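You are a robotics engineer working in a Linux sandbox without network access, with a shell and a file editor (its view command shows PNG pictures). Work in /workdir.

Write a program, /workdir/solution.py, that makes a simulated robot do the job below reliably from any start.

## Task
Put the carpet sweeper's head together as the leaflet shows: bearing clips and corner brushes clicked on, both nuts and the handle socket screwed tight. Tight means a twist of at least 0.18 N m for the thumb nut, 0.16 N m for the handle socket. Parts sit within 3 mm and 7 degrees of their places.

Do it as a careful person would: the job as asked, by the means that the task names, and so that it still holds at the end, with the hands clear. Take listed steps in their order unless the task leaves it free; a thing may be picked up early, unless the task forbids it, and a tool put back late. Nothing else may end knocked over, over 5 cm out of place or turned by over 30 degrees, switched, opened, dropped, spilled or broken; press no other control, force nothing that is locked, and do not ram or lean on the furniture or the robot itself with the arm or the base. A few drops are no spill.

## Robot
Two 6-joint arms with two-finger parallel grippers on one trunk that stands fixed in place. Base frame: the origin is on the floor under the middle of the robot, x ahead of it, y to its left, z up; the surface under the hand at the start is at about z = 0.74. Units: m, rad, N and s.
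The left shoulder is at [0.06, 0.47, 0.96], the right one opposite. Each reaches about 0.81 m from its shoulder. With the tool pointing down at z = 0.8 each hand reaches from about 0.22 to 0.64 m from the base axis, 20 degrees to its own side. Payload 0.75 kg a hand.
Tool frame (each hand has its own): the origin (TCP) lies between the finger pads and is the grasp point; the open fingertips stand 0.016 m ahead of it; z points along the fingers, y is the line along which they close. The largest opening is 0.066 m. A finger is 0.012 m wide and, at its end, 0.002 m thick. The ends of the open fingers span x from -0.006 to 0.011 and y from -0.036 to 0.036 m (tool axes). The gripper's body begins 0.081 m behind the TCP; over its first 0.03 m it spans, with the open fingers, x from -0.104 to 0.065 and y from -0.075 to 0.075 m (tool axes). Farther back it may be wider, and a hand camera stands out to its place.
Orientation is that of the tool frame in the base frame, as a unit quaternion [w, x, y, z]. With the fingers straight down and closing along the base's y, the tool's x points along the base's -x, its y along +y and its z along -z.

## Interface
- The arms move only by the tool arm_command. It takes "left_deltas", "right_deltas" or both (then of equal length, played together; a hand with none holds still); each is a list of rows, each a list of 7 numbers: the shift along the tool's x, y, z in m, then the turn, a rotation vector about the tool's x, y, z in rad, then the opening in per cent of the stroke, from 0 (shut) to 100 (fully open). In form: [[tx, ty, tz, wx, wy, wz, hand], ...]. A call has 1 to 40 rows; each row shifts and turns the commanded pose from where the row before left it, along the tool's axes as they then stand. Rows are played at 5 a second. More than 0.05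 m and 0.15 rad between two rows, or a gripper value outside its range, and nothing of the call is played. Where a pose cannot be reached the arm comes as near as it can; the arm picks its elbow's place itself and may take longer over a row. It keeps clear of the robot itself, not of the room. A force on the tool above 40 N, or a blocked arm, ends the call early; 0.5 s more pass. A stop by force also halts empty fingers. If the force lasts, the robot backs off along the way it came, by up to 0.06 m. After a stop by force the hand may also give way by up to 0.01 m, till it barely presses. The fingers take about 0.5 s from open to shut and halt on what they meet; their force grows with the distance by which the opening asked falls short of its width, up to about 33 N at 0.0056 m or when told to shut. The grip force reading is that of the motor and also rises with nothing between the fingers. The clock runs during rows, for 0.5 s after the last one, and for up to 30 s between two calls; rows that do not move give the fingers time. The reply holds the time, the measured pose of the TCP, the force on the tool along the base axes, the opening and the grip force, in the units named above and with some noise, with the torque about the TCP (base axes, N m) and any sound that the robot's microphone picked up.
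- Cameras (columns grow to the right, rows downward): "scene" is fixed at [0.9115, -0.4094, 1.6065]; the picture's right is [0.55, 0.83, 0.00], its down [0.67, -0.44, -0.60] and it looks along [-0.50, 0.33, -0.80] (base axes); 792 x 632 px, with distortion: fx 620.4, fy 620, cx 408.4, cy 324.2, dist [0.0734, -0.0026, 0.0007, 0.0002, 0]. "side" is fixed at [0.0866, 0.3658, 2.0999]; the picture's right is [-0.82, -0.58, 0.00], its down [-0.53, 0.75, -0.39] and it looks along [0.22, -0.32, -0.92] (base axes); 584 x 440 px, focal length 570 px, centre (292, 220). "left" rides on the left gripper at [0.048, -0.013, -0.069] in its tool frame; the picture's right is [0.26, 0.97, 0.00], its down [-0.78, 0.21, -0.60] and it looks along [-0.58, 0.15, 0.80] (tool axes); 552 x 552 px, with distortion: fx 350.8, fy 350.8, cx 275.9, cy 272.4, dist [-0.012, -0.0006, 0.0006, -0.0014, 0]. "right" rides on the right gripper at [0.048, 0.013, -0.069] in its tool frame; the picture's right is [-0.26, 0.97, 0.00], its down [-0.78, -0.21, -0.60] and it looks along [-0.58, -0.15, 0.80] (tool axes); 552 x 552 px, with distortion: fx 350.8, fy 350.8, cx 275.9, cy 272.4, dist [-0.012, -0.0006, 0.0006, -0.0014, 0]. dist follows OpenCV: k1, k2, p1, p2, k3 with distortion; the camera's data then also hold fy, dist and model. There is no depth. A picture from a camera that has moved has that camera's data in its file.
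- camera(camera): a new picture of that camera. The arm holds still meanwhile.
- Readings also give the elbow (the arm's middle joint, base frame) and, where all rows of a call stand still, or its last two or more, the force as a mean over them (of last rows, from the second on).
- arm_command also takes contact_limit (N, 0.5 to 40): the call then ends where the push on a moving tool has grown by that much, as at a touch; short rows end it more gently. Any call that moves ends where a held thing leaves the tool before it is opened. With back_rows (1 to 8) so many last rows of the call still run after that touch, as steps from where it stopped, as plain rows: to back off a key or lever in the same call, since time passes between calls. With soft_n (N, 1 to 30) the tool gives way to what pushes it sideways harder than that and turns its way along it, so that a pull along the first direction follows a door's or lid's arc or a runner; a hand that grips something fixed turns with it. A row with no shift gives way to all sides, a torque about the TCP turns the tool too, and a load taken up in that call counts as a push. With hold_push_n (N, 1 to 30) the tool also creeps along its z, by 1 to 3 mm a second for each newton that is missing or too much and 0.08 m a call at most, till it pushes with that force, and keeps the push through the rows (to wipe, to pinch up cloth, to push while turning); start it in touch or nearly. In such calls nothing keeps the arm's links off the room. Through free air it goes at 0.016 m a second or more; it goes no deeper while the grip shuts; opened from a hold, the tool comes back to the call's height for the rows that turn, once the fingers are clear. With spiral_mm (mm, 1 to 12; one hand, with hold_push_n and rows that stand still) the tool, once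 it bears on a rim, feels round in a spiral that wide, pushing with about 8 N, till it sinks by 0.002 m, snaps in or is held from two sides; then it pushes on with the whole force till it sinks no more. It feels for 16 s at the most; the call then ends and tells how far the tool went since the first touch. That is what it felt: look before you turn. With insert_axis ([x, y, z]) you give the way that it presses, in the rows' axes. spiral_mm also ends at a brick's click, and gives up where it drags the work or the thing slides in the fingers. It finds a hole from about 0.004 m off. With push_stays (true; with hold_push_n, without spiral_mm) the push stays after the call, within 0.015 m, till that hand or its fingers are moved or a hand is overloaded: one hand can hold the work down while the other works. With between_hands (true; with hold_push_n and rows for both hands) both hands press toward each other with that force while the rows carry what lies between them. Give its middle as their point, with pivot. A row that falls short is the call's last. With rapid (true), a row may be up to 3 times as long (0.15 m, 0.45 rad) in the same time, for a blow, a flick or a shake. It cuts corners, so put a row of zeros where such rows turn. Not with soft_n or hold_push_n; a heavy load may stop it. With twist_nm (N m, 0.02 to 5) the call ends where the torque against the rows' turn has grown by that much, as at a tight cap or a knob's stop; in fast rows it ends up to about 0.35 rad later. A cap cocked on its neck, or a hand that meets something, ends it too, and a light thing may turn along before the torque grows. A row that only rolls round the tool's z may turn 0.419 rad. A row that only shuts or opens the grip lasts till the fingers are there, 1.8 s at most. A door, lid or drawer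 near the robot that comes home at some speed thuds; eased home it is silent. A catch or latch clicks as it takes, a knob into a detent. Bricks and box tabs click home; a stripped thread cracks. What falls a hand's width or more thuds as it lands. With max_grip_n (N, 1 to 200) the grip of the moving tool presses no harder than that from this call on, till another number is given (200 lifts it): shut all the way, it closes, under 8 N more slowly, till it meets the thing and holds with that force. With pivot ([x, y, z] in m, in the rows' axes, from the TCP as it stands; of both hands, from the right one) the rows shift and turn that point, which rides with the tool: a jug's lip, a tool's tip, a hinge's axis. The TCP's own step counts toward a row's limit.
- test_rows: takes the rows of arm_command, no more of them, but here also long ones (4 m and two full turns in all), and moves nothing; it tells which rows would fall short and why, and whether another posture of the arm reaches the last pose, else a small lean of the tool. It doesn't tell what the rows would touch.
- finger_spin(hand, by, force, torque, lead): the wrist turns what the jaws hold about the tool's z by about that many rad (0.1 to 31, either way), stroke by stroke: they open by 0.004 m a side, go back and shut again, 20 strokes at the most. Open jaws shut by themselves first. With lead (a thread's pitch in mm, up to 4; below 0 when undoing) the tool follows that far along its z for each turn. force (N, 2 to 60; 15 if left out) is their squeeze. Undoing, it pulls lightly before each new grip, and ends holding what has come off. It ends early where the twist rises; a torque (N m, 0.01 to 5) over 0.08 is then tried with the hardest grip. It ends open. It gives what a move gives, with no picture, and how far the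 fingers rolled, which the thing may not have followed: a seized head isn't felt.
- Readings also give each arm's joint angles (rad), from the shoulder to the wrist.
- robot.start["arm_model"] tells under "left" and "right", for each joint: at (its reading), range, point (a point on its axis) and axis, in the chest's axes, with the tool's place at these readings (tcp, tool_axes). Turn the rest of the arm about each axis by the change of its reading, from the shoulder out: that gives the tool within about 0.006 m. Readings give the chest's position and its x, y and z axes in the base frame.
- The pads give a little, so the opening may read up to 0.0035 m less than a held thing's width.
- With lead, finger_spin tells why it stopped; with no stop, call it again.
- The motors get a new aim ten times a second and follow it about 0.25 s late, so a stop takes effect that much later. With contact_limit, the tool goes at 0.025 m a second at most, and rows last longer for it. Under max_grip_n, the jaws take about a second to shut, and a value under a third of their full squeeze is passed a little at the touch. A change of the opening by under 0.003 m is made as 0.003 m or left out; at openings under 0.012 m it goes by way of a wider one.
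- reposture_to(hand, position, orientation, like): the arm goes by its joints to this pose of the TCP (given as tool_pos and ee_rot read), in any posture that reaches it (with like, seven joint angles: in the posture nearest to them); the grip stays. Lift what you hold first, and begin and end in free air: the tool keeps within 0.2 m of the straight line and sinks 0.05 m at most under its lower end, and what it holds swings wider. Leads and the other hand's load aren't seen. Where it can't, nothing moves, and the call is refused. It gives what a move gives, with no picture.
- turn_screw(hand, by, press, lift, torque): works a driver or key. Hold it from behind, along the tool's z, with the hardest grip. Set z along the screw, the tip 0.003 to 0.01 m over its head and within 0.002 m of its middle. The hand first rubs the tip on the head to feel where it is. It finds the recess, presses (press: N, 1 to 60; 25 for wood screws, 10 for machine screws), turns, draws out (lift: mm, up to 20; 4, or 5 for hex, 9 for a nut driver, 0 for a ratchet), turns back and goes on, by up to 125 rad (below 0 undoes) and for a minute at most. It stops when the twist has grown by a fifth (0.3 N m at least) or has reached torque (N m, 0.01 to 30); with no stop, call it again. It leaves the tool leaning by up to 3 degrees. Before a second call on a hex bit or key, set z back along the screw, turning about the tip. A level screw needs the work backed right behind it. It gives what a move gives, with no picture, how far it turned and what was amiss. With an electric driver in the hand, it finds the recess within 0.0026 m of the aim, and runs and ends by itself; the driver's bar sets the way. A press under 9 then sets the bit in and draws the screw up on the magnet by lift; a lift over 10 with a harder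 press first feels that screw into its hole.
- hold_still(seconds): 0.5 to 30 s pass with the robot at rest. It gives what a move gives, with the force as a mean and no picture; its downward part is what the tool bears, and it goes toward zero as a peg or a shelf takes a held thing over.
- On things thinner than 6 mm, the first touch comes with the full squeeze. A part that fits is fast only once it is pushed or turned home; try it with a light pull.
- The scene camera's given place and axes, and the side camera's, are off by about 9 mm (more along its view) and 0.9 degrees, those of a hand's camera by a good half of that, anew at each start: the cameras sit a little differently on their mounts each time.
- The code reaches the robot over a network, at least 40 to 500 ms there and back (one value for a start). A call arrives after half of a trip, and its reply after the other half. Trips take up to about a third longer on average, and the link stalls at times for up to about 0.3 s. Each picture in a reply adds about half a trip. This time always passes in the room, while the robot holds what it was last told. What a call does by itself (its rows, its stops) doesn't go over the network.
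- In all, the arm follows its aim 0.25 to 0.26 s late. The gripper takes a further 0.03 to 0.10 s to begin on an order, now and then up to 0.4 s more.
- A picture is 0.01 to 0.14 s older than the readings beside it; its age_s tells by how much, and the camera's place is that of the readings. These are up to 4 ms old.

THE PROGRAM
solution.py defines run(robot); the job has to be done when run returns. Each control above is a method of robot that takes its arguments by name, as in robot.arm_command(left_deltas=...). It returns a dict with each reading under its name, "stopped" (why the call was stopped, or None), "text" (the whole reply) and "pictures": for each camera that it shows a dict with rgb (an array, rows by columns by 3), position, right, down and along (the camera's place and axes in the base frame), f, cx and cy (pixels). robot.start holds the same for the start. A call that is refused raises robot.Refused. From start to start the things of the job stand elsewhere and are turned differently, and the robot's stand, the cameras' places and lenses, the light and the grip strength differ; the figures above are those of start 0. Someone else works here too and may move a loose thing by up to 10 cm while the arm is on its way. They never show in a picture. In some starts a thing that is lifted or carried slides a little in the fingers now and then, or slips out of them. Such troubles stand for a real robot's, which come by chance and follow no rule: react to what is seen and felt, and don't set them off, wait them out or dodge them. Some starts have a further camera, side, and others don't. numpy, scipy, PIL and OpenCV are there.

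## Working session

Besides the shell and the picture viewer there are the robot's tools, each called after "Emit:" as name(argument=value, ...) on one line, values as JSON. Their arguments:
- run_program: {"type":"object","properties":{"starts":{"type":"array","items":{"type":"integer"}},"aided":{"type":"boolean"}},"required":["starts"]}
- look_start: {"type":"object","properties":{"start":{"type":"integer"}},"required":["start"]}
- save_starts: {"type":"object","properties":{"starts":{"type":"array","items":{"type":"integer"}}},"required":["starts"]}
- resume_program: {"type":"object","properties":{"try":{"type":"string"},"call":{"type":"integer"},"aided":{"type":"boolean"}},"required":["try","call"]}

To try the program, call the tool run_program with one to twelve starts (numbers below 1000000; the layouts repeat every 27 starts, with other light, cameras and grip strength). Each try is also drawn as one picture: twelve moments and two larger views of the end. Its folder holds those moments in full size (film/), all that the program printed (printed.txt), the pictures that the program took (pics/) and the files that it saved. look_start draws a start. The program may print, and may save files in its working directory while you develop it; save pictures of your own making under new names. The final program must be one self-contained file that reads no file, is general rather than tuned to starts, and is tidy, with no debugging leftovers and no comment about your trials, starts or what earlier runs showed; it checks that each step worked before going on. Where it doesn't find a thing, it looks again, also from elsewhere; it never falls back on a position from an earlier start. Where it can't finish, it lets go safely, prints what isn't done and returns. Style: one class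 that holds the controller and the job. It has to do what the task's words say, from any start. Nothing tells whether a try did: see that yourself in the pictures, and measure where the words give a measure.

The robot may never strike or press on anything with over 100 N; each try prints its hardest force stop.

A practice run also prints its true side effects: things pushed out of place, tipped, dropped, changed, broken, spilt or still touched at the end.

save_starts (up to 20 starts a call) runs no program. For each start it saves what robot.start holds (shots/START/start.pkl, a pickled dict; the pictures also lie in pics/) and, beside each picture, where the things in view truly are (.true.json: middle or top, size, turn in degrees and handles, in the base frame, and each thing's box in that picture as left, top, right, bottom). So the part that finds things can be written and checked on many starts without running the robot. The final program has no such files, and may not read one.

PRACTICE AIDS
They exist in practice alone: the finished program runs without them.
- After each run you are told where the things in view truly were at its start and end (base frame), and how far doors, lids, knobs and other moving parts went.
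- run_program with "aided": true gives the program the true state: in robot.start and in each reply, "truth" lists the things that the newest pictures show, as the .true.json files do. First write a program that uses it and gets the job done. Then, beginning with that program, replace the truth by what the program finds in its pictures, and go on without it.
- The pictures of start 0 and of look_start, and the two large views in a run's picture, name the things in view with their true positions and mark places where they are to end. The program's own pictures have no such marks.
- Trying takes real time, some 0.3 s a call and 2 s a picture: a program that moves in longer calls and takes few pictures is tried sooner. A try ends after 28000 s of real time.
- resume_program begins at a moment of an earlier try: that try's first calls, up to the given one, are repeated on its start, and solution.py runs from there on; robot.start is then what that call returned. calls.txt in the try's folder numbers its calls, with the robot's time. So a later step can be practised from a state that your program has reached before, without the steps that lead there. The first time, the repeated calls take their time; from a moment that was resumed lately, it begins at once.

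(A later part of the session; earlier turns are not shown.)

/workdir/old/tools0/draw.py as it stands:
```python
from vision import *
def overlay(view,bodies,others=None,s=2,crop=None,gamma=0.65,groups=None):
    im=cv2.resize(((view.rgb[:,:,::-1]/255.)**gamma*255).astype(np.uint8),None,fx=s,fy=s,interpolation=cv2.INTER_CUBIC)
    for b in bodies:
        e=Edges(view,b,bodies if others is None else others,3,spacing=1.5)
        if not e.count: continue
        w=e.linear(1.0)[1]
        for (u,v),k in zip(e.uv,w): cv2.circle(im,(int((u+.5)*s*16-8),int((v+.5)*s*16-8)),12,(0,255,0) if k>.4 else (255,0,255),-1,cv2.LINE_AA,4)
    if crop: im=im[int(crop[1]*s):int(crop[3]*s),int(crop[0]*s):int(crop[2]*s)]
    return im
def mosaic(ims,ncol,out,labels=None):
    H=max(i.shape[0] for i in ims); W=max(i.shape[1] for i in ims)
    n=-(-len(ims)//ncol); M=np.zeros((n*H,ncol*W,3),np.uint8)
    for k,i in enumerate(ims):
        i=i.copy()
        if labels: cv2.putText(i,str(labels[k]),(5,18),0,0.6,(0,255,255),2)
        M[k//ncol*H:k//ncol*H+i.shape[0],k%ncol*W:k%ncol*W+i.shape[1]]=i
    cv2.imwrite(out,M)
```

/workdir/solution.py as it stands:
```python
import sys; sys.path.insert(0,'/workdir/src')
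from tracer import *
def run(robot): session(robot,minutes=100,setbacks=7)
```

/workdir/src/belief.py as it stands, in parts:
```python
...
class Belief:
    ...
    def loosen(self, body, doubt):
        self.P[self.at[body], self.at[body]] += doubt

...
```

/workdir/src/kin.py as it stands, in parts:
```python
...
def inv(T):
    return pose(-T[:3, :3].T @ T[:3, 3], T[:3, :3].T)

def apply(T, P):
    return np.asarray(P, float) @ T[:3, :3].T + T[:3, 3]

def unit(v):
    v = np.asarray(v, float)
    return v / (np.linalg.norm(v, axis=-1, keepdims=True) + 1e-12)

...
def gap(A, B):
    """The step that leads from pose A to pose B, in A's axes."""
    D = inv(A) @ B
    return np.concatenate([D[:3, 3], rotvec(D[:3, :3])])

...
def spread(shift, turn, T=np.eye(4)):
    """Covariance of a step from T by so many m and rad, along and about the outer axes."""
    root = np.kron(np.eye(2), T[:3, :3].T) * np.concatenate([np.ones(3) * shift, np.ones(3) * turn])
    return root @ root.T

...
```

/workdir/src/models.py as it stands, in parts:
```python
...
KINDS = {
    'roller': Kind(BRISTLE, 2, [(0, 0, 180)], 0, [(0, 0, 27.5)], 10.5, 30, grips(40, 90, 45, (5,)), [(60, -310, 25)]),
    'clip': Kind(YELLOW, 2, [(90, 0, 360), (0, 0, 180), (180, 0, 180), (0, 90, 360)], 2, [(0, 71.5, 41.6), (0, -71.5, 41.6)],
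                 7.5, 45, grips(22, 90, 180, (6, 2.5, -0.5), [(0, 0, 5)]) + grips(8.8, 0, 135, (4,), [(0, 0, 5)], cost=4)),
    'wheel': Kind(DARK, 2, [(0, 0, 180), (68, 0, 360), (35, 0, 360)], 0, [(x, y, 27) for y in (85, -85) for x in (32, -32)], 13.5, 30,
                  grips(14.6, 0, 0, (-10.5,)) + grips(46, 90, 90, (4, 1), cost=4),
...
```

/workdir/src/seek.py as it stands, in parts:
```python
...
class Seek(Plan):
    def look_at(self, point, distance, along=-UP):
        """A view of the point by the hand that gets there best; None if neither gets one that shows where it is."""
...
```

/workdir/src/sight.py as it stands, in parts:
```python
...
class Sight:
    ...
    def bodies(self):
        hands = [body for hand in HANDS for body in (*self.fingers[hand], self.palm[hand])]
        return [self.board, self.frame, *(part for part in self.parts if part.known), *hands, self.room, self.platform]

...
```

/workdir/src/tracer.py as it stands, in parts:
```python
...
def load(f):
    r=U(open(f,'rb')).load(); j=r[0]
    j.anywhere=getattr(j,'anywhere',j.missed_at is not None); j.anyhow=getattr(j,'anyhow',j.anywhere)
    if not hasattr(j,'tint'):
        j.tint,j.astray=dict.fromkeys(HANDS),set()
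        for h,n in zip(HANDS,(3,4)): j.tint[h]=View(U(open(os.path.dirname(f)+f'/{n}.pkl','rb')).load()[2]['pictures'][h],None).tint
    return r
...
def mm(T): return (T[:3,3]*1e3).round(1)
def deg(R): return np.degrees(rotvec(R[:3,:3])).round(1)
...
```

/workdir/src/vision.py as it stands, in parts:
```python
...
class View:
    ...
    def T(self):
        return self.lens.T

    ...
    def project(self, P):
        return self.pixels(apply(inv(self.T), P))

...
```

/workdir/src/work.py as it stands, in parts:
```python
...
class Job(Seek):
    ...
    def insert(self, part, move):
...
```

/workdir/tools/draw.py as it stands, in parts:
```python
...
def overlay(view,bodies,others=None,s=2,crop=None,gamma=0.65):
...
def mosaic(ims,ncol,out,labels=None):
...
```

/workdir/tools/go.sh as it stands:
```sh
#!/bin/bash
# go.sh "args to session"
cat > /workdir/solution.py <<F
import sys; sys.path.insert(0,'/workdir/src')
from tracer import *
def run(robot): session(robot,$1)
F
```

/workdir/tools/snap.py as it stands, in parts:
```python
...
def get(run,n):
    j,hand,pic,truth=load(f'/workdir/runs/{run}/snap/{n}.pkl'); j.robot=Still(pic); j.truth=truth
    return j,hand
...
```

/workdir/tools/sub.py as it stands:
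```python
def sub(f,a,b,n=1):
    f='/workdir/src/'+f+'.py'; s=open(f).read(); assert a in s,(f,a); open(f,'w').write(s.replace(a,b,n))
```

```bash
cd /workdir; cat tools/snap.py; cat > /tmp/t1.py <<'E'
import sys; sys.path.insert(0,'/workdir/src')
from tracer import *
for n in (503,518,522,529,538,552,558):
    j,h,pic,truth=load(f'/workdir/runs/040_start205/snap/{n}.pkl')
    print(n,[(x['name'],x.get('centre'),x.get('top'),x.get('yaw'),x.get('size')) for x in truth if 'comb' in x['name']])
print(truth[0])
E
python /tmp/t1.py; python tools/snap.py -c focus -z 1 -n 3 -s 552 40_205:503,512,518,522,529,538
```

```text
"""snap.py [-c kind] [-n cols] [-s size] run:call ... : replays see() on snapshots and draws the belief."""
import sys; sys.path[:0]=['/workdir/src','/workdir/tools']
from tracer import *
from draw import *
class Still:
    def __init__(s,r): s.r=r
    def camera(s,camera): return s.r
def get(run,n):
    j,hand,pic,truth=load(f'/workdir/runs/{run}/snap/{n}.pkl'); j.robot=Still(pic); j.truth=truth
    return j,hand
def name(a):
    run,n=a.split(':'); r,s=run.split('_'); return f'{int(r):03d}_start{s}',n
def crop(v,bodies,others,P,r,size,gamma=.65):
    u=v.project(P); k=r*v.f[0]/math.dist(P,v.T[:3,3]); u=np.clip(u,k,552-k) if k<276 else np.array([276,276]); k=min(k,276)
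    return cv2.resize(overlay(v,bodies,others,s=size/2/k,crop=(u[0]-k,u[1]-k,u[0]+k,u[1]+k),gamma=gamma),(size,size))
if __name__=='__main__':
    import argparse; ap=argparse.ArgumentParser(); ap.add_argument('-c'); ap.add_argument('-n',type=int,default=3); ap.add_argument('-s',type=int,default=440); ap.add_argument('-z',type=float,default=1.5); ap.add_argument('-r',action='store_true'); ap.add_argument('-g',type=float,default=.65); ap.add_argument('a',nargs='+'); A=ap.parse_args()
    ims=[];lab=[]
    for a in A.a:
        run,ns=name(a)
        for n in ns.split(','):
            j,h=get(run,n); v=j.see(h); B=[b for b in j.bodies() if b.kind not in('room','platform','palm')]; D=[] if A.r else B
            if A.c:
                p=j.load(h) or j.focus if A.c=='focus' else min((p for p in j.parts if p.kind==A.c and p.known),key=lambda p:np.abs(v.project(p.T[:3,3])-276).max())
                ims.append(crop(v,D,j.bodies(),p.T[:3,3],p.shape.radius*A.z,A.s,A.g))
            else: ims.append(overlay(v,D,j.bodies(),s=A.s/552,gamma=A.g))
            lab.append(f'{run[8:]}:{n}')
    mosaic(ims,min(A.n,len(ims)),'/workdir/v/a.png',lab)
503 [('brush comb', [0.336, -0.038, 0.771], None, -91.0, [0.138, 0.007, 0.04]), ('brush comb', [0.277, -0.037, 0.771], None, -91.0, [0.138, 0.007, 0.04])]
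518 [('brush comb', [0.504, -0.204, 0.794], None, -91.0, [0.138, 0.007, 0.04]), ('brush comb', [0.277, -0.037, 0.771], None, -91.0, [0.138, 0.007, 0.04])]
522 [('brush comb', [0.505, -0.202, 0.785], None, -91.0, [0.138, 0.007, 0.04]), ('brush comb', [0.277, -0.037, 0.771], None, -91.0, [0.138, 0.007, 0.04])]
529 [('brush comb', [0.505, -0.203, 0.785], None, -91.0, [0.138, 0.007, 0.04]), ('brush comb', [0.277, -0.037, 0.771], None, -91.0, [0.138, 0.007, 0.04])]
538 [('brush comb', [0.505, -0.203, 0.785], None, -91.0, [0.138, 0.007, 0.04]), ('brush comb', [0.277, -0.037, 0.771], None, -91.0, [0.138, 0.007, 0.04])]
552 [('brush comb', [0.505, -0.203, 0.785], None, -91.0, [0.138, 0.007, 0.04]), ('brush comb', [0.277, -0.037, 0.771], None, -91.0, [0.138, 0.007, 0.04])]
558 [('brush comb', [0.505, -0.201, 0.785], None, -91.0, [0.138, 0.007, 0.04]), ('brush comb', [0.277, -0.037, 0.771], None, -91.0, [0.138, 0.007, 0.04])]
{'name': 'brush roller', 'centre': [0.478, -0.201, 0.775], 'size': [0.041, 0.041, 0.184], 'yaw': -1.0, 'tilt': 90, 'foot_top_z': [0.751, 0.799]}
```

View /workdir/v/a.png

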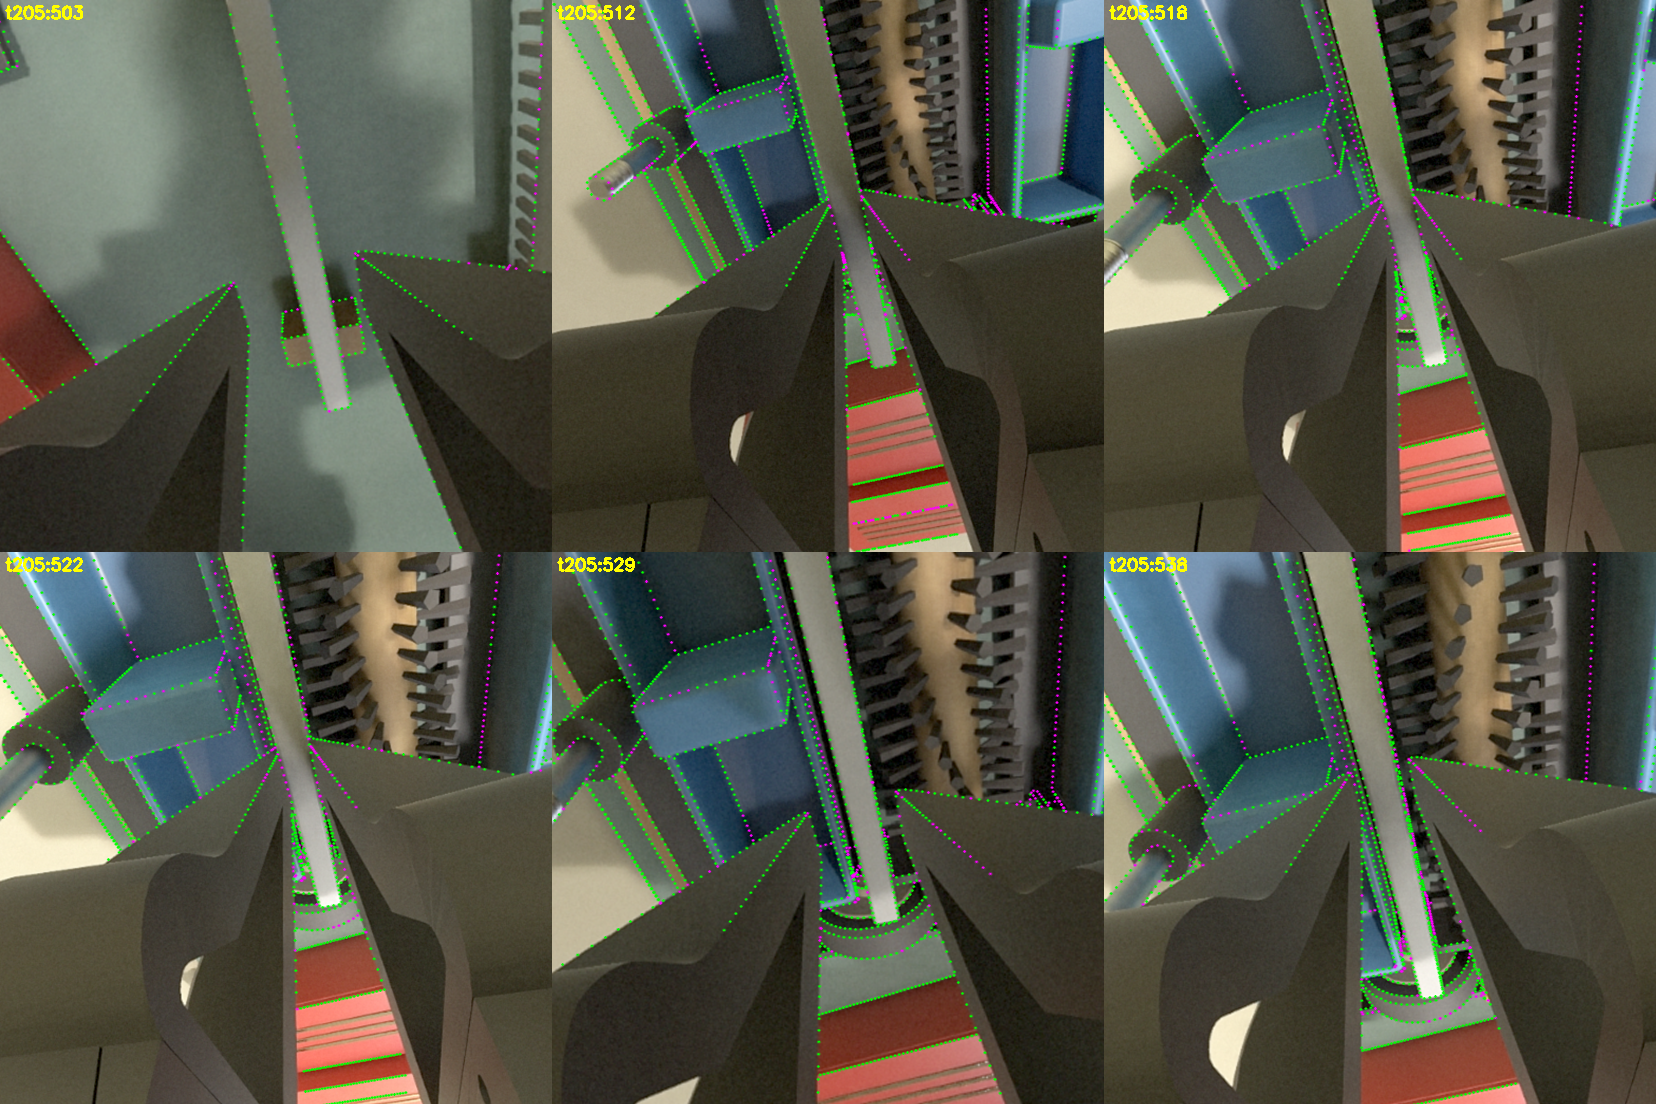

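```bash
cd /workdir; cat tools/draw.py; cat > /tmp/t2.py <<'E'
import sys; sys.path[:0]=['/workdir/src','/workdir/tools']
from snap import *
ims=[]
for n in (503,529):
    j,h=get('040_start205',n); v=j.see(h); p=j.focus
    for t in (-0.045,0.06):
        P=apply(p.T,np.array([0,t*np.sign(p.T[1,1]),0.02])); u=v.project(P); u=np.clip(u,50,500); k=50
        ims.append(overlay(v,[],j.bodies(),s=4,crop=(u[0]-k,u[1]-k,u[0]+k,u[1]+k),gamma=.8)[:400,:400])
        ims.append(overlay(v,[p],j.bodies(),s=4,crop=(u[0]-k,u[1]-k,u[0]+k,u[1]+k),gamma=.8)[:400,:400])
    print(n,apply(inv(p.T),v.T[:3,3])*1e3)
mosaic([cv2.resize(i,(400,400)) for i in ims],4,'/workdir/v/a.png',['']*8)
E
python /tmp/t2.py
```

```text
from vision import *
def overlay(view,bodies,others=None,s=2,crop=None,gamma=0.65):
    im=cv2.resize(((view.rgb[:,:,::-1]/255.)**gamma*255).astype(np.uint8),None,fx=s,fy=s,interpolation=cv2.INTER_CUBIC)
    for b in bodies:
        e=Edges(view,b.shape,b.T,[o for o in (bodies if others is None else others) if o is not b],most=1500)
        if not e.count: continue
        e.search(3); e.settle(np.zeros((1,6)),np.zeros(6),np.eye(6)*1e16,1)
        for (u,v),k in zip(e.uv,e.found): cv2.circle(im,(int((u+.5)*s*16-8),int((v+.5)*s*16-8)),12,(0,255,0) if k>.4 else (255,0,255),-1,cv2.LINE_AA,4)
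    if crop is not None: im=im[max(0,int(crop[1]*s)):int(crop[3]*s),max(0,int(crop[0]*s)):int(crop[2]*s)]
    return im
def mosaic(ims,ncol,out,labels=None):
    H=max(i.shape[0] for i in ims); W=max(i.shape[1] for i in ims)
    n=-(-len(ims)//ncol); M=np.zeros((n*H,ncol*W,3),np.uint8)
    for k,i in enumerate(ims):
        i=i.copy()
        if labels: cv2.putText(i,str(labels[k]),(5,18),0,0.55,(0,255,255),2)
        M[k//ncol*H:k//ncol*H+i.shape[0],k%ncol*W:k%ncol*W+i.shape[1]]=i
    cv2.imwrite(out,M)
503 [ -2.1 -19.2 134.2]
529 [ -2.5 -30.9 122.7]
```

View /workdir/v/a.png

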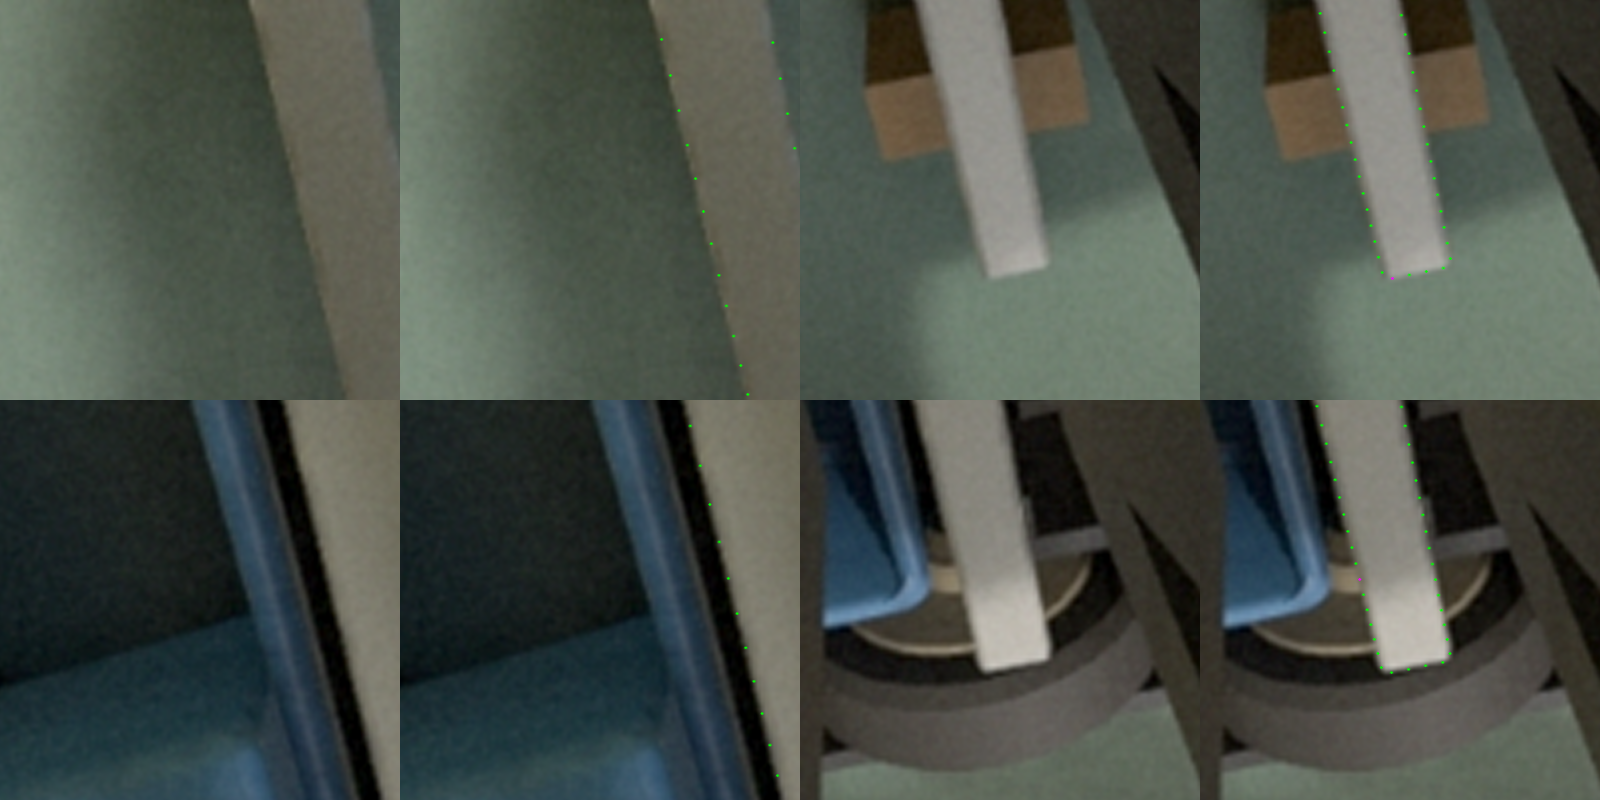

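```bash
cd /workdir; cat src/shapes.py src/detect.py; cat > /tmp/t3.py <<'E'
import sys,glob; sys.path[:0]=['/workdir/src','/workdir/tools']
from snap import *
for run in sys.argv[1:]:
    ns=sorted(int(os.path.basename(f)[:-4]) for f in glob.glob(f'/workdir/runs/{run}/snap/[0-9]*.pkl')); last=None
    for n in ns:
        if n>520: break
        j,h=get(run,n)
        cur=np.array([[*mm(p.T),*deg(p.T@inv(min((c@t for c in KINDS['comb'].cradles for t in KINDS['comb'].turns),key=lambda c:np.linalg.norm(gap(c,p.T)))))] for p in j.parts if p.kind=='comb'])
        if last is None or np.abs(cur-last).max()>0.5: print(run,n,cur.ravel(),[p.support and round(p.support,2) for p in j.parts if p.kind=='comb']); last=cur
E
python /tmp/t3.py 040_start205 040_start210
```

```text
import itertools
import numpy as np
from scipy.linalg import block_diag
from scipy.spatial import ConvexHull
from kin import *

MAT, TABLE, DARK, WOOD, YELLOW, BLUE, RED, STEEL, CREAM, BRASS, GREY, ANY, BRISTLE, GLARE = range(14)
BOTH, UP = (-1, 1), np.array([0, 0, 1.0])


def solid(corners, colour, sharp=True):
    """A convex solid, in mm; only a sharp one shows its edges in a picture."""
    return np.array(corners, float) / 1000, colour, sharp


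def box(x, y, z, colour, sharp=True):
    return solid(list(itertools.product(x, y, z)), colour, sharp)


def cylinder(axis, span, radius, colour, at=(0, 0), sharp=True):
    """A cylinder along an axis (0, 1 or 2); at holds its two other coordinates."""
    sides = 12 if radius < 5 else 24
    turn = np.arange(sides) * 2 * np.pi / sides
    ring = np.column_stack([np.cos(turn), np.sin(turn)]) * radius * (1 + 3.3 / sides ** 2) + at
    return solid(np.vstack([np.insert(ring, axis, end, axis=1) for end in span]), colour, sharp)


def hull(a, b):
    return np.vstack([a[0], b[0]]), *a[1:]


class Shape:
    """A rigid thing made of convex solids, with points along its edges."""

    def __init__(self, solids, step=0.002):
        planes, edges = [], []
        for i, (corners, _, _) in enumerate(solids):
            hull = ConvexHull(corners)
            planes.append(np.unique(hull.equations.round(6), axis=0))
            normal = hull.equations[:, :3]
            for (f, k), g in np.ndenumerate(hull.neighbors):
                if f < g and normal[f] @ normal[g] < 0.9999:
                    a, b = corners[np.delete(hull.simplices[f], k)]
                    n = max(1, round(np.linalg.norm(b - a) / step))
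                    along = a + (np.arange(n)[:, None] + 0.5) / n * (b - a)
                    edges.append(np.hstack([along, np.tile([*(b - a) / n, *normal[f], *normal[g], i], (n, 1))]))
        self.corners = np.vstack([s[0] for s in solids])
        self.low, self.high = self.corners.min(0), self.corners.max(0)
        self.middle, self.radius = (self.low + self.high) / 2, math.dist(self.low, self.high) / 2
        self.colour = np.array([s[1] for s in solids])
        self.planes = np.vstack(planes).astype(np.float32)
        self.first = np.cumsum([0] + [len(p) for p in planes[:-1]])
        P, tangent, a, b, number = np.hsplit(np.vstack(edges), [3, 6, 9, 12])
        number = number.ravel().astype(int)
        over_a, over_b = (self._filling(P + 2e-4 * unit(d)) for d in (a - b, b - a))
        crease = (a * b).sum(1) < 0.8
        seam = crease & ((over_a < 0) != (over_b < 0)) & (np.maximum(over_a, over_b) == self.colour[number])
        seam &= self._filling(P + 2e-4 * (a + b)) < 0
        buried = (over_a >= 0) & (over_b >= 0)
        keep = np.array([s[2] for s in solids])[number] & ~seam & ~buried
        self.point, self.tangent, self.crease = P[keep], tangent[keep], crease[keep]
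        self.faces = a[keep], b[keep]
        cell = np.unique(np.floor(P[~buried] / 0.003), axis=0, return_index=True)[1]
        self.skin = P[~buried][cell]

    def _outside(self, P):
        """How far each point lies outside of each solid."""
        return np.maximum.reduceat(P.astype(np.float32) @ self.planes[:, :3].T + self.planes[:, 3], self.first, axis=1)

    def _filling(self, P):
        d = self._outside(P)
        return np.where(d.min(1) < 0, self.colour[d.argmin(1)], -1)

    def distance(self, P, most):
        """Least distance of the points from the shape, up to most; negative within it."""
        P = P[np.all((P > self.low - most) & (P < self.high + most), axis=1)]
        return min(most, float(self._outside(P).min())) if len(P) else most

    def resting(self, R, at):
        """Its pose when it lies on a level top at this point, turned by R."""
        return pose(np.subtract(at, [0, 0, (self.corners @ R[2]).min()]), R)

    def outline(self, eye):
        """Which edge points are on a crease or a rim as seen from eye."""
        a, b = (((eye - self.point) * n).sum(1) > 0 for n in self.faces)
        return np.flatnonzero((a != b) | (self.crease & a))

    def cast(self, eye, rays, shrink=0.0):
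        """For each ray, how many of its lengths away it meets the shape, and the colour there."""
        rays = np.where(np.abs(rays) < 1e-9, 1e-9, rays)
        depth, colour = np.full(len(rays), np.inf), np.full(len(rays), ANY)
        a, b = (self.low - eye) / rays, (self.high - eye) / rays
        near = np.flatnonzero(np.maximum(np.minimum(a, b).max(1), 0) < np.maximum(a, b).min(1))
        height = (self.planes @ [*eye, 1] + shrink).astype(np.float32)
        for k in np.array_split(near, -(-len(near) // 1000)) if len(near) else ():
            fall = rays[k].astype(np.float32) @ -self.planes[:, :3].T + np.float32(1e-12)
            t = height / fall
            enter = np.maximum.reduceat(np.where(fall > 0, t, 0), self.first, axis=1)
            leave = np.minimum.reduceat(np.where(fall < 0, t, 1e6), self.first, axis=1)
            enter[(enter >= leave) | (enter <= 0)] = np.inf
            depth[k], colour[k] = enter.min(1), self.colour[enter.argmin(1)]
        return depth, colour


def first_hits(members, eye, rays, shrink):
    """Depth and colour of what each ray meets first among shapes at their poses."""
    depth, colour = np.full(len(rays), np.inf), np.full(len(rays), ANY)
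    for T, shape in members:
        d, c = shape.cast((eye - T[:3, 3]) @ T[:3, :3], rays @ T[:3, :3], shrink)
        nearer = d < depth
        depth[nearer], colour[nearer] = d[nearer], c[nearer]
    return depth, colour


class Group(Shape):
    """Bodies taken as one shape."""

    def __init__(self, bodies):
        self.members = [(body.T, body.shape) for body in bodies]
        self.point = np.vstack([apply(T, shape.point) for T, shape in self.members])
        self.tangent, *self.faces = np.hstack([np.array([shape.tangent, *shape.faces]) @ T[:3, :3].T for T, shape in self.members])
        self.crease = np.concatenate([shape.crease for _, shape in self.members])

    def cast(self, eye, rays, shrink=0.0):
        return first_hits(self.members, eye, rays, shrink)


class Body:
    """A thing, a hand or a camera, posed on its parent; without a parent, on the board."""

    def __init__(self, kind, local, parent=None, shape=None):
        self.kind, self.local, self.parent, self.shape = kind, local, parent, shape

    @property
    def T(self):
        return self.parent.T @ self.local if self.parent else self.local

    def apart(self, other, most):
        """Distance between the shapes of two bodies, up to most."""
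        M = inv(other.T) @ self.T
        if other.shape.distance(apply(M, [self.shape.middle]), most + self.shape.radius) >= most + self.shape.radius:
            return most
        return min(other.shape.distance(apply(M, self.shape.skin), most), self.shape.distance(apply(inv(M), other.shape.skin), most))

    def overlaps(self, other):
        """Whether the two bodies can't both be where they are said to be."""
        M = inv(other.T) @ self.T
        return any(np.all(np.abs(apply(N, a.shape.middle) - b.shape.middle) < (b.shape.high - b.shape.low) / 2 + 0.002)
                   for a, b, N in ((self, other, M), (other, self, inv(M))))

    def effect(self):
        """The step of the pose, in its own axes, that a change of each of its unknowns makes."""
        return np.eye(6)

    def correct(self, change):
        self.local = self.local @ step_of(change)
import copy
from vision import *
from models import *


def floor(kind, point):
    """The height of what a part lies on at a point: the yoke's two blocks, the mat or the table."""
    if kind == 'yoke' and np.all(np.abs(point - KINDS[kind].cradles[0][:3, 3])[:2] < [0.025, 0.07]):
        return 0.0098
    return 0 if on_mat(point) > 0 else -0.008


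def lying_flat(kind, T, within):
    """The pose in which a part near T lies flat on its floor; None if that is too far from T."""
    shape, rests = SHAPES[kind], [rest for rest, _ in KINDS[kind].rests if KINDS[kind].stands and np.abs(rest[2]).max() > 0.9999]
    ups = np.array([rest[2] @ turn[:3, :3] for rest in rests for turn in KINDS[kind].turns]).reshape(-1, 3)
    if np.max(ups @ T[2, :3], initial=0) > 0.98:
        R = rot(np.cross(T[:3, :3] @ ups[np.argmax(ups @ T[2, :3])], UP)) @ T[:3, :3]
        flat = shape.resting(R, [*T[:2, 3], floor(kind, T[:3, 3])])
        if np.abs(apply(flat - T, shape.corners)[:, 2]).max() < within:
            return flat


class Search:
    """Looks in a view for parts, among what the known bodies don't explain. Odd poses are likelier if a part has fallen."""

    def __init__(self, view, bodies, fallen=False):
        self.fallen = fallen
        self.view, self.bodies, self.maps = copy.copy(view), [Body(body.kind, body.T, shape=body.shape) for body in bodies], {}
        self.view.lens = Body('lens', view.T)
        rays = view.rays(view.grid(4))
        depth, colour = view.cast(bodies, rays)
        rows = len(range(2, view.size[1], 4))
        self.depth = np.minimum(depth, 5).reshape(rows, -1)
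        self.spot = view.T[:3, 3] + rays.reshape(rows, -1, 3) * self.depth[..., None]
        self.like = [likeness(view.hue, c) for c in range(GLARE)]
        for c, also in ((YELLOW, GLARE), (BRASS, GLARE), (BRISTLE, WOOD), (STEEL, CREAM)):
            self.like[c] = np.maximum(self.like[c], likeness(view.hue, also))
        self.known = np.max(self.like, axis=0) - 2
        shaded = cv2.resize(np.all(np.abs(self.spot[..., :2]) < [0.088, 0.1], axis=-1).astype(np.uint8), tuple(view.size)) > 0
        self.known[shaded] = np.maximum(self.known, self.like[DARK] - 0.8)[shaded]
        for c in np.unique(colour):
            where = cv2.dilate((colour == c).reshape(rows, -1).astype(np.uint8), np.ones((2, 2)))
            where = cv2.resize(where, tuple(view.size), interpolation=cv2.INTER_NEAREST) > 0
            self.known[where] = np.maximum(self.known, self.like[c])[where]
        self.like[ANY] = np.max(self.like[DARK:], axis=0) - 1

    def odds(self, colour):
        """For each pixel, how much better this colour explains it than the known bodies do."""
        if colour not in self.maps:
            self.maps[colour] = np.clip(self.like[colour] - self.known, 0 if colour == BRISTLE else -2, 2)
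        return self.maps[colour]

    def paint(self, kind, T, shifts):
        """How well the colours suit a part at T, moved by each of the shifts in pixels: 1 at best."""
        view, shape = self.view, SHAPES[kind]
        corners = view.project(apply(T, shape.corners))
        uv = corners.min(0) + np.ptp(corners, axis=0) * (np.mgrid[-3:19, -3:19].reshape(2, -1).T + 0.5) / 16
        depth, colour = view.cast([Body(kind, T, shape=shape)], view.rays(uv))
        inside = np.isfinite(depth)
        rim = (cv2.dilate(inside.reshape(22, 22).astype(np.uint8), np.ones((5, 5))).ravel() > 0) & ~inside
        at = uv + shifts[:, None]
        cell = np.clip(at // 4, 0, np.array(self.depth.shape[::-1]) - 1).astype(int)
        seen = view.shows(at) & (rim | (self.depth[cell[..., 1], cell[..., 0]] > depth - 0.015))
        worth = -1.3 * rim * np.maximum(sample(self.odds(KINDS[kind].colour), at), 0)
        for c in np.unique(colour[inside]):
            k = inside & (colour == c)
            worth[:, k] = sample(self.odds(c), at[:, k])
        return (worth * seen).sum(1) / (2 * inside.sum() + 1)

    def seeds(self, kind, colour, wanted):
        """Pixels around which there is most of a colour of the part, and the height of what lies behind them."""
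        size = np.sort(SHAPES[kind].high - SHAPES[kind].low) * self.view.f[0] / np.median(self.depth) / 4
        heat = cv2.resize(np.maximum(self.odds(colour), -0.3), self.depth.shape[::-1], interpolation=cv2.INTER_AREA)
        heat = cv2.GaussianBlur(heat, (0, 0), min((0.28 if colour == KINDS[kind].colour else 0.1) * math.sqrt(size[1] * size[2]), 20))
        peaks = np.argwhere((heat == cv2.dilate(heat, np.ones((5, 5)))) & (heat > 0.12) & wanted(self.spot) & (self.spot[..., 2] < 0.1))
        return [(peak[::-1] * 4.0 + 2, self.spot[(*peak, 2)]) for peak in sorted(peaks, key=lambda peak: -heat[tuple(peak)])]

    def guesses(self, kind, seed, level):
        """Poses in which the part may lie around a pixel, for each of its ways to rest or to lean; the best first."""
        view, shape, eye = self.view, SHAPES[kind], self.view.T[:3, 3]

        def placed(uv, R, top):
            ray = view.rays(uv[None])[0]
            top = floor(kind, placed(uv, R, 0)[:3, 3]) if top is None else top
            return pose(eye + ray * (top - (shape.corners @ R[2]).min() - eye[2]) / min(ray[2], -0.1), R)

        ways = [(rest, period, np.eye(3), None if level < 0.03 else level) for rest, period in KINDS[kind].rests]
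        point = placed(seed, ways[0][0], 0)[:3, 3]
        if abs(on_mat(point) + shape.radius / 3) < 0.6 * shape.radius + 0.006:
            outward = unit([on_mat(point) - on_mat(point + 1e-4 * axis) for axis in np.eye(3)])
            most = math.asin(min(0.8, 0.02 / shape.radius))
            ways += [(*ways[0][:2], rot(np.cross(UP, outward) * tilt), -0.008) for tilt in np.linspace(most, 0.1, int(most / 0.14) + 1)]
        for rest, period, lean, top in ways:
            found = []
            for yaw in range(0, max(period, 1), 20 if shape.radius < 0.05 else 10):
                R, uv = lean @ rz(math.radians(yaw)) @ rest, seed
                for reach in (0.6, 0.15):
                    T = placed(uv, R, top)
                    shifts = np.mgrid[-3:4, -3:4].reshape(2, -1).T / 3 * reach * shape.radius * view.f / math.dist(eye, T[:3, 3])
                    scores = self.paint(kind, T, shifts)
                    uv = uv + shifts[scores.argmax()]
                found.append((scores.max(), placed(uv, R, top)))
            yield sorted(found, key=lambda guess: -guess[0])

    def tumbled(self, kind, guesses):
        """Better guesses for a part that may lean on anything: the best ones are tilted at random, less and less."""
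        rng, eye, radius = np.random.default_rng(0), self.view.T[:3, 3], SHAPES[kind].radius
        guesses = sorted(guesses, key=lambda guess: -guess[0])[:4]
        for width in np.array([0.7, 0.5, 0.3, 0.2, 0.1]) * min(1, 0.04 / radius):
            shifts = np.mgrid[-2:3, -2:3].reshape(2, -1).T * min(0.3 * width * radius, 0.005)
            for i, (_, T) in list(enumerate(guesses)) * 12:
                T = pose(T[:3, 3] + unit(T[:3, 3] - eye) * rng.normal() * width * radius / 2, rot(rng.normal(size=3) * width) @ T[:3, :3])
                scores = self.paint(kind, T, shifts * self.view.f / math.dist(eye, T[:3, 3]))
                if scores.max() > guesses[i][0]:
                    guesses[i] = scores.max(), pose(self.view.T[:3, :2] @ shifts[scores.argmax()]) @ T
        return guesses

    def find(self, kind, wanted, count=3, care=2):
        """Likely poses of such a part at the wanted spots, each after its grade; the best first."""
        found, colours = [], [KINDS[kind].colour] + [STEEL] * (kind == 'wheel')
        for seed, level in [seed for colour in colours for seed in self.seeds(kind, colour, wanted)[:count]]:
            guesses = [guess for way in self.guesses(kind, seed, level) for guess in way[:care]]
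            least = max(0.03, max(guess[0] for guess in guesses) - 0.15 * care)
            graded = [self.grade(kind, T) for score, T in guesses if score > least]
            if self.fallen and graded and max(grade for grade, _ in graded) < 1.3:
                graded += [self.grade(kind, T, True) for _, T in self.tumbled(kind, guesses)]
            found += sorted(graded, key=lambda g: -g[0])[:care - 1]
        return sorted(found, key=lambda g: -g[0])

    def grade(self, kind, T, rough=False):
        """Fits a part near T. Its grade is the sum of how well its edges and its colours agree, each up to 1.

        Away from the mat's edge, lying flat is likelier than any other pose. A nut's collar has more edges to show than its top.
        """
        shape, flat = SHAPES[kind], lying_flat(kind, T, 0.002)
        slack = 0.002 + 0.03 * shape.radius
        leans = abs(on_mat(T[:3, 3])) < shape.radius and abs(KINDS[kind].rests[0][0][2] @ T[2, :3]) > 0.55
        doubt = spread(2 * slack, min(0.15, 0.006 / shape.radius)) if rough else spread([slack, slack, 0.0015], [0.07, 0.07, 0.1], T)
        tries = [(T, doubt, 0.04 if leans or self.fallen and flat is None else 0.2)]
        if flat is not None:
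            tries.append((flat, spread([slack, slack, 6e-4], [0.008, 0.008, 0.1], flat), 0))
        graded = []
        for T, doubt, odd in tries:
            step, _, support = self.view.fit(Body(kind, T, shape=shape), self.bodies, doubt)
            T = T @ step_of(step)
            collar = 0.15 * (kind == 'nut' and T[2, 2] < -0.7)
            graded.append(((support or 0) + self.paint(kind, T, np.zeros((1, 2)))[0] - odd + collar, T))
        return max(graded, key=lambda g: g[0])
040_start205 3 [0. 0. 0. 0. 0. 0. 0. 0. 0. 0. 0. 0.] [None, None]
040_start205 32 [-144.9  159.9   22.6   -0.1   -0.1   -0.1    0.     0.     0.     0.     0.     0. ] [np.float64(0.77), None]
040_start205 56 [-144.8  160.3   22.2   -0.2   -0.1   -0.1 -205.   159.9   22.5   -0.     0.    -0. ] [np.float64(0.74), np.float64(0.79)]
040_start205 117 [-145.2  160.1   22.7    0.1   -0.7    0.  -205.1  159.9   22.4   -0.     0.2   -0.1] [np.float64(0.74), np.float64(0.58)]
040_start205 433 [-145.8  159.7   23.1   -0.    -1.7    0.1 -205.3  159.9   22.5    0.    -0.2   -0. ] [np.float64(0.6), None]
040_start205 446 [-145.9  160.    23.2   -0.    -2.2    0.  -205.3  160.1   22.8    0.    -0.2   -0. ] [np.float64(0.6), np.float64(0.72)]
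040_start205 512 [  25.     0.2   81.5   -0.     0.2   -0.  -205.1  160.    22.5    0.2   -0.2   -0.2] [np.float64(0.61), np.float64(0.62)]
040_start205 514 [  25.7    0.7   57.6   -0.1    0.     0.3 -205.1  160.    22.5    0.2   -0.2   -0.2] [np.float64(0.65), None]
040_start205 516 [  25.2    1.3   58.9    0.2    0.1   -0.1 -205.2  160.    22.5    0.2   -0.2   -0.2] [np.float64(0.72), None]
040_start205 518 [  25.4   -2.3   50.1   -0.3    0.3   -0.2 -205.2  160.    22.5    0.2   -0.2   -0.2] [np.float64(0.72), None]
040_start210 3 [0. 0. 0. 0. 0. 0. 0. 0. 0. 0. 0. 0.] [None, None]
040_start210 36 [-144.9  159.9   22.6    0.    -0.1   -0.1 -204.8  160.    22.7   -0.1   -0.2    0. ] [np.float64(0.74), np.float64(0.59)]
040_start210 154 [-144.8  160.    22.5   -0.    -0.7    0.  -205.1  159.9   22.8    0.1    0.1    0. ] [np.float64(0.7), np.float64(0.68)]
040_start210 265 [-144.9  160.1   22.4   -0.    -0.7    0.  -204.8  159.8   23.4   -0.1    0.1    0.1] [None, None]
040_start210 490 [-145.1  160.2   23.     0.1   -0.2   -0.  -204.9  160.    22.9    0.3    0.    -0.1] [np.float64(0.83), np.float64(0.69)]
040_start210 492 [-144.7  163.9   26.     0.1    0.5   -0.1 -204.9  160.    23.1    0.3   -0.    -0.1] [np.float64(0.81), np.float64(0.7)]
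040_start210 494 [-144.7  165.6   27.1    0.3    1.1   -0.1 -204.9  160.    22.8    0.3   -0.1   -0.1] [np.float64(0.82), np.float64(0.72)]
040_start210 499 [  25.6   -2.7   81.7   -0.2    0.5    0.2 -204.9  160.    22.7    0.3   -0.2   -0.1] [np.float64(0.81), np.float64(0.69)]
040_start210 501 [  26.7   -0.7   57.3   -0.     0.1    0.3 -204.9  160.    22.7    0.3   -0.2   -0.1] [np.float64(0.73), None]
040_start210 503 [  24.7   -2.4   50.    -0.2    0.5    0.5 -204.9  160.    22.7    0.3   -0.2   -0.1] [np.float64(0.75), None]
040_start210 505 [  25.8    0.1   57.6    0.3    0.3    0.2 -204.9  160.    22.7    0.3   -0.2   -0.1] [np.float64(0.76), None]
040_start210 507 [  27.2    1.4   58.9    0.4   -0.2    0.2 -204.9  160.    22.7    0.3   -0.2   -0.1] [np.float64(0.73), None]
040_start210 509 [  24.7   -2.3   49.6   -0.3    0.5    0.4 -204.9  160.    22.7    0.3   -0.2   -0.1] [np.float64(0.78), None]
040_start210 511 [  25.7    1.2   58.7    0.5    0.1    0.2 -204.9  160.    22.7    0.3   -0.2   -0.1] [np.float64(0.68), None]
040_start210 513 [  26.5    0.2   59.2    0.6    0.1    0.4 -204.9  160.    22.7    0.3   -0.2   -0.1] [np.float64(0.62), None]
040_start210 515 [  27.2   -1.9   50.1   -0.2    0.4   -0.  -204.9  160.    22.7    0.3   -0.2   -0.1] [np.float64(0.69), None]
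040_start210 519 [  28.7    2.6   88.8    9.5    0.1   -0.6 -204.9  160.    22.7    0.3   -0.2   -0.1] [np.float64(0.69), None]
```

```bash
cd /workdir; cp -r src old/src_040; cat > /tmp/e.py <<'E'
import sys; sys.path.insert(0,'/workdir/tools')
from sub import sub
sub('sight','''        before = J @ self.belief.P @ J.T + spread(1.5e-4, 0.001)
''','''        before = J @ self.belief.P @ J.T + spread(1.5e-4, 0.001) + view.haze(body)
''')
sub('vision','''    def fit(self, body, others, doubt):''','''    def haze(self, body):
        """The doubt that edges don't lift: from above, a comb shows neither its distance nor its slope from the end in view."""
        eye, ends = apply(inv(body.T), self.T[:3, 3]), np.array([[0, side * 0.069, 0.02] for side in BOTH])
        end = ends[np.linalg.norm(self.project(apply(body.T, ends)) - self.c, axis=1).argmin()]
        turn = 0.08 * unit(np.cross([0, 1, 0], eye - end))
        steps = np.array([[*0.05 * (end - eye), 0, 0, 0], [*np.cross(end, turn), *turn]])
        return steps.T @ steps * (body.kind == 'comb' and abs(eye[0]) < 0.03)

    def fit(self, body, others, doubt):''')
sub('work','''        doubt = spread([0.0015, 0.0002, 0.0015], [0.008, 0.05, 0.012])
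''','''        slide, swing = (0.0006, 0.008) if part.kind == 'comb' else (0.0015, 0.05)
        doubt = spread([slide, 0.0002, slide], [0.008, swing, 0.012])
''')
sub('work','''            self.look_at(part.T[:3, 3], 0.2)
''','''            self.look_at(part.T[:3, 3], 0.2)
        if part.kind == 'comb':
            self.belief.loosen(part, spread([0, 0.002, 0.003], [0.05, 0, 0]))
            self.look_at(part.T[:3, 3], 0.2, [0.6, 0, -1])
''')
E
python /tmp/e.py; cat src/kin.py | sed -n 1,70p; cat > /tmp/t4.py <<'E'
import sys,glob; sys.path[:0]=['/workdir/src','/workdir/tools']
from snap import *
for run,ns in (('040_start210',(488,490,492,494,499,503,515,519)),('040_start205',(503,505,507,512,522,529))):
    for n in ns:
        j,h=get(run,n); p=j.load(h) or j.focus; a=p.T.copy(); j.see(h)
        print(run,n,mm(a),'->',mm(p.T),deg(p.T@inv(a)),round(p.support,2))
E
python /tmp/t4.py
```

```text
import math
import numpy as np
import cv2

def rot(v):
    """Rotation matrix of a rotation vector."""
    return cv2.Rodrigues(np.asarray(v, float).reshape(3))[0]

def rotvec(R):
    """Rotation vector of a rotation matrix."""
    v = np.array([R[2, 1] - R[1, 2], R[0, 2] - R[2, 0], R[1, 0] - R[0, 1]]) / 2
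    s, c = np.linalg.norm(v), (np.trace(R) - 1) / 2
    if s < 1e-4 and c < 0:
        return cv2.Rodrigues(np.ascontiguousarray(R, float))[0].ravel()
    return v * (math.atan2(s, c) / s) if s > 1e-12 else v

def rx(a):
    c, s = math.cos(a), math.sin(a)
    return np.array([[1, 0, 0], [0, c, -s], [0, s, c]])

def ry(a):
    c, s = math.cos(a), math.sin(a)
    return np.array([[c, 0, s], [0, 1, 0], [-s, 0, c]])

def rz(a):
    c, s = math.cos(a), math.sin(a)
    return np.array([[c, -s, 0], [s, c, 0], [0, 0, 1]])

def pose(p=(0, 0, 0), R=None):
    T = np.eye(4)
    T[:3, 3] = p
    if R is not None:
        T[:3, :3] = R
    return T

def inv(T):
    return pose(-T[:3, :3].T @ T[:3, 3], T[:3, :3].T)

def apply(T, P):
    return np.asarray(P, float) @ T[:3, :3].T + T[:3, 3]

def unit(v):
    v = np.asarray(v, float)
    return v / (np.linalg.norm(v, axis=-1, keepdims=True) + 1e-12)

def quat_matrix(q):
    w, x, y, z = unit(q)
    return np.array([[1 - 2 * (y * y + z * z), 2 * (x * y - w * z), 2 * (x * z + w * y)],
                     [2 * (x * y + w * z), 1 - 2 * (x * x + z * z), 2 * (y * z - w * x)],
                     [2 * (x * z - w * y), 2 * (y * z + w * x), 1 - 2 * (x * x + y * y)]])

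def wrap(a):
    return (a + np.pi) % (2 * np.pi) - np.pi

def step_of(d):
    return pose(d[:3], rot(d[3:]))

def gap(A, B):
    """The step that leads from pose A to pose B, in A's axes."""
    D = inv(A) @ B
    return np.concatenate([D[:3, 3], rotvec(D[:3, :3])])

def carried(T):
    """Turns a small step of a frame into that of a pose T which rides on it."""
    A = np.kron(np.eye(2), T[:3, :3].T)
    A[:3, 3:] = T[:3, :3].T @ np.cross(np.eye(3), T[:3, 3]).T
    return A

def spread(shift, turn, T=np.eye(4)):
    """Covariance of a step from T by so many m and rad, along and about the outer axes."""
040_start210 488 [-145.1  160.1   22.9] -> [-145.1  160.1   22.8] [ 0.   0.1 -0. ] 0.85
040_start210 490 [-145.1  160.2   23. ] -> [-145.   160.2   22.9] [-0.1  0.2 -0. ] 0.83
040_start210 492 [-144.7  163.9   26. ] -> [-144.8  164.6   26.3] [0.1 0.7 0. ] 0.83
040_start210 494 [-144.7  165.6   27.1] -> [-144.8  166.2   27.5] [-0.   0.4  0. ] 0.82
040_start210 499 [25.6 -2.7 81.7] -> [25.4 -2.1 80.7] [ 0.6 -0.5  0.2] 0.71
040_start210 503 [24.7 -2.4 50. ] -> [24.7 -3.1 50.1] [ 0.2 -0.2 -0. ] 0.72
040_start210 515 [27.2 -1.9 50.1] -> [27.2  1.1 50.3] [ 8.5 -0.  -0.6] 0.72
040_start210 519 [28.7  2.6 88.8] -> [28.7  0.8 88.3] [-0.7  0.   0. ] 0.75
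040_start205 503 [-146.  160.   23.] -> [-146.  160.   23.] [-0.  0.  0.] 0.82
040_start205 505 [-146.  160.   23.] -> [-146.   160.    22.9] [-0.  0.  0.] 0.68
040_start205 507 [-146.  160.   23.] -> [-146.  160.   23.] [-0. -0.  0.] 0.66
040_start205 512 [25.   0.2 81.5] -> [24.6  0.2 82.6] [-1.  -0.2 -0. ] 0.64
040_start205 522 [26.3  0.5 39.1] -> [26.2 -0.5 39.5] [-2.2  0.  -0.1] 0.78
040_start205 529 [25.9 -0.  39.8] -> [25.8 -1.5 39.6] [-0.2 -0.   0.2] 0.84
```

```bash
cd /workdir; tools/go.sh "minutes=100,setbacks=9"
```

```text
(no output)
```

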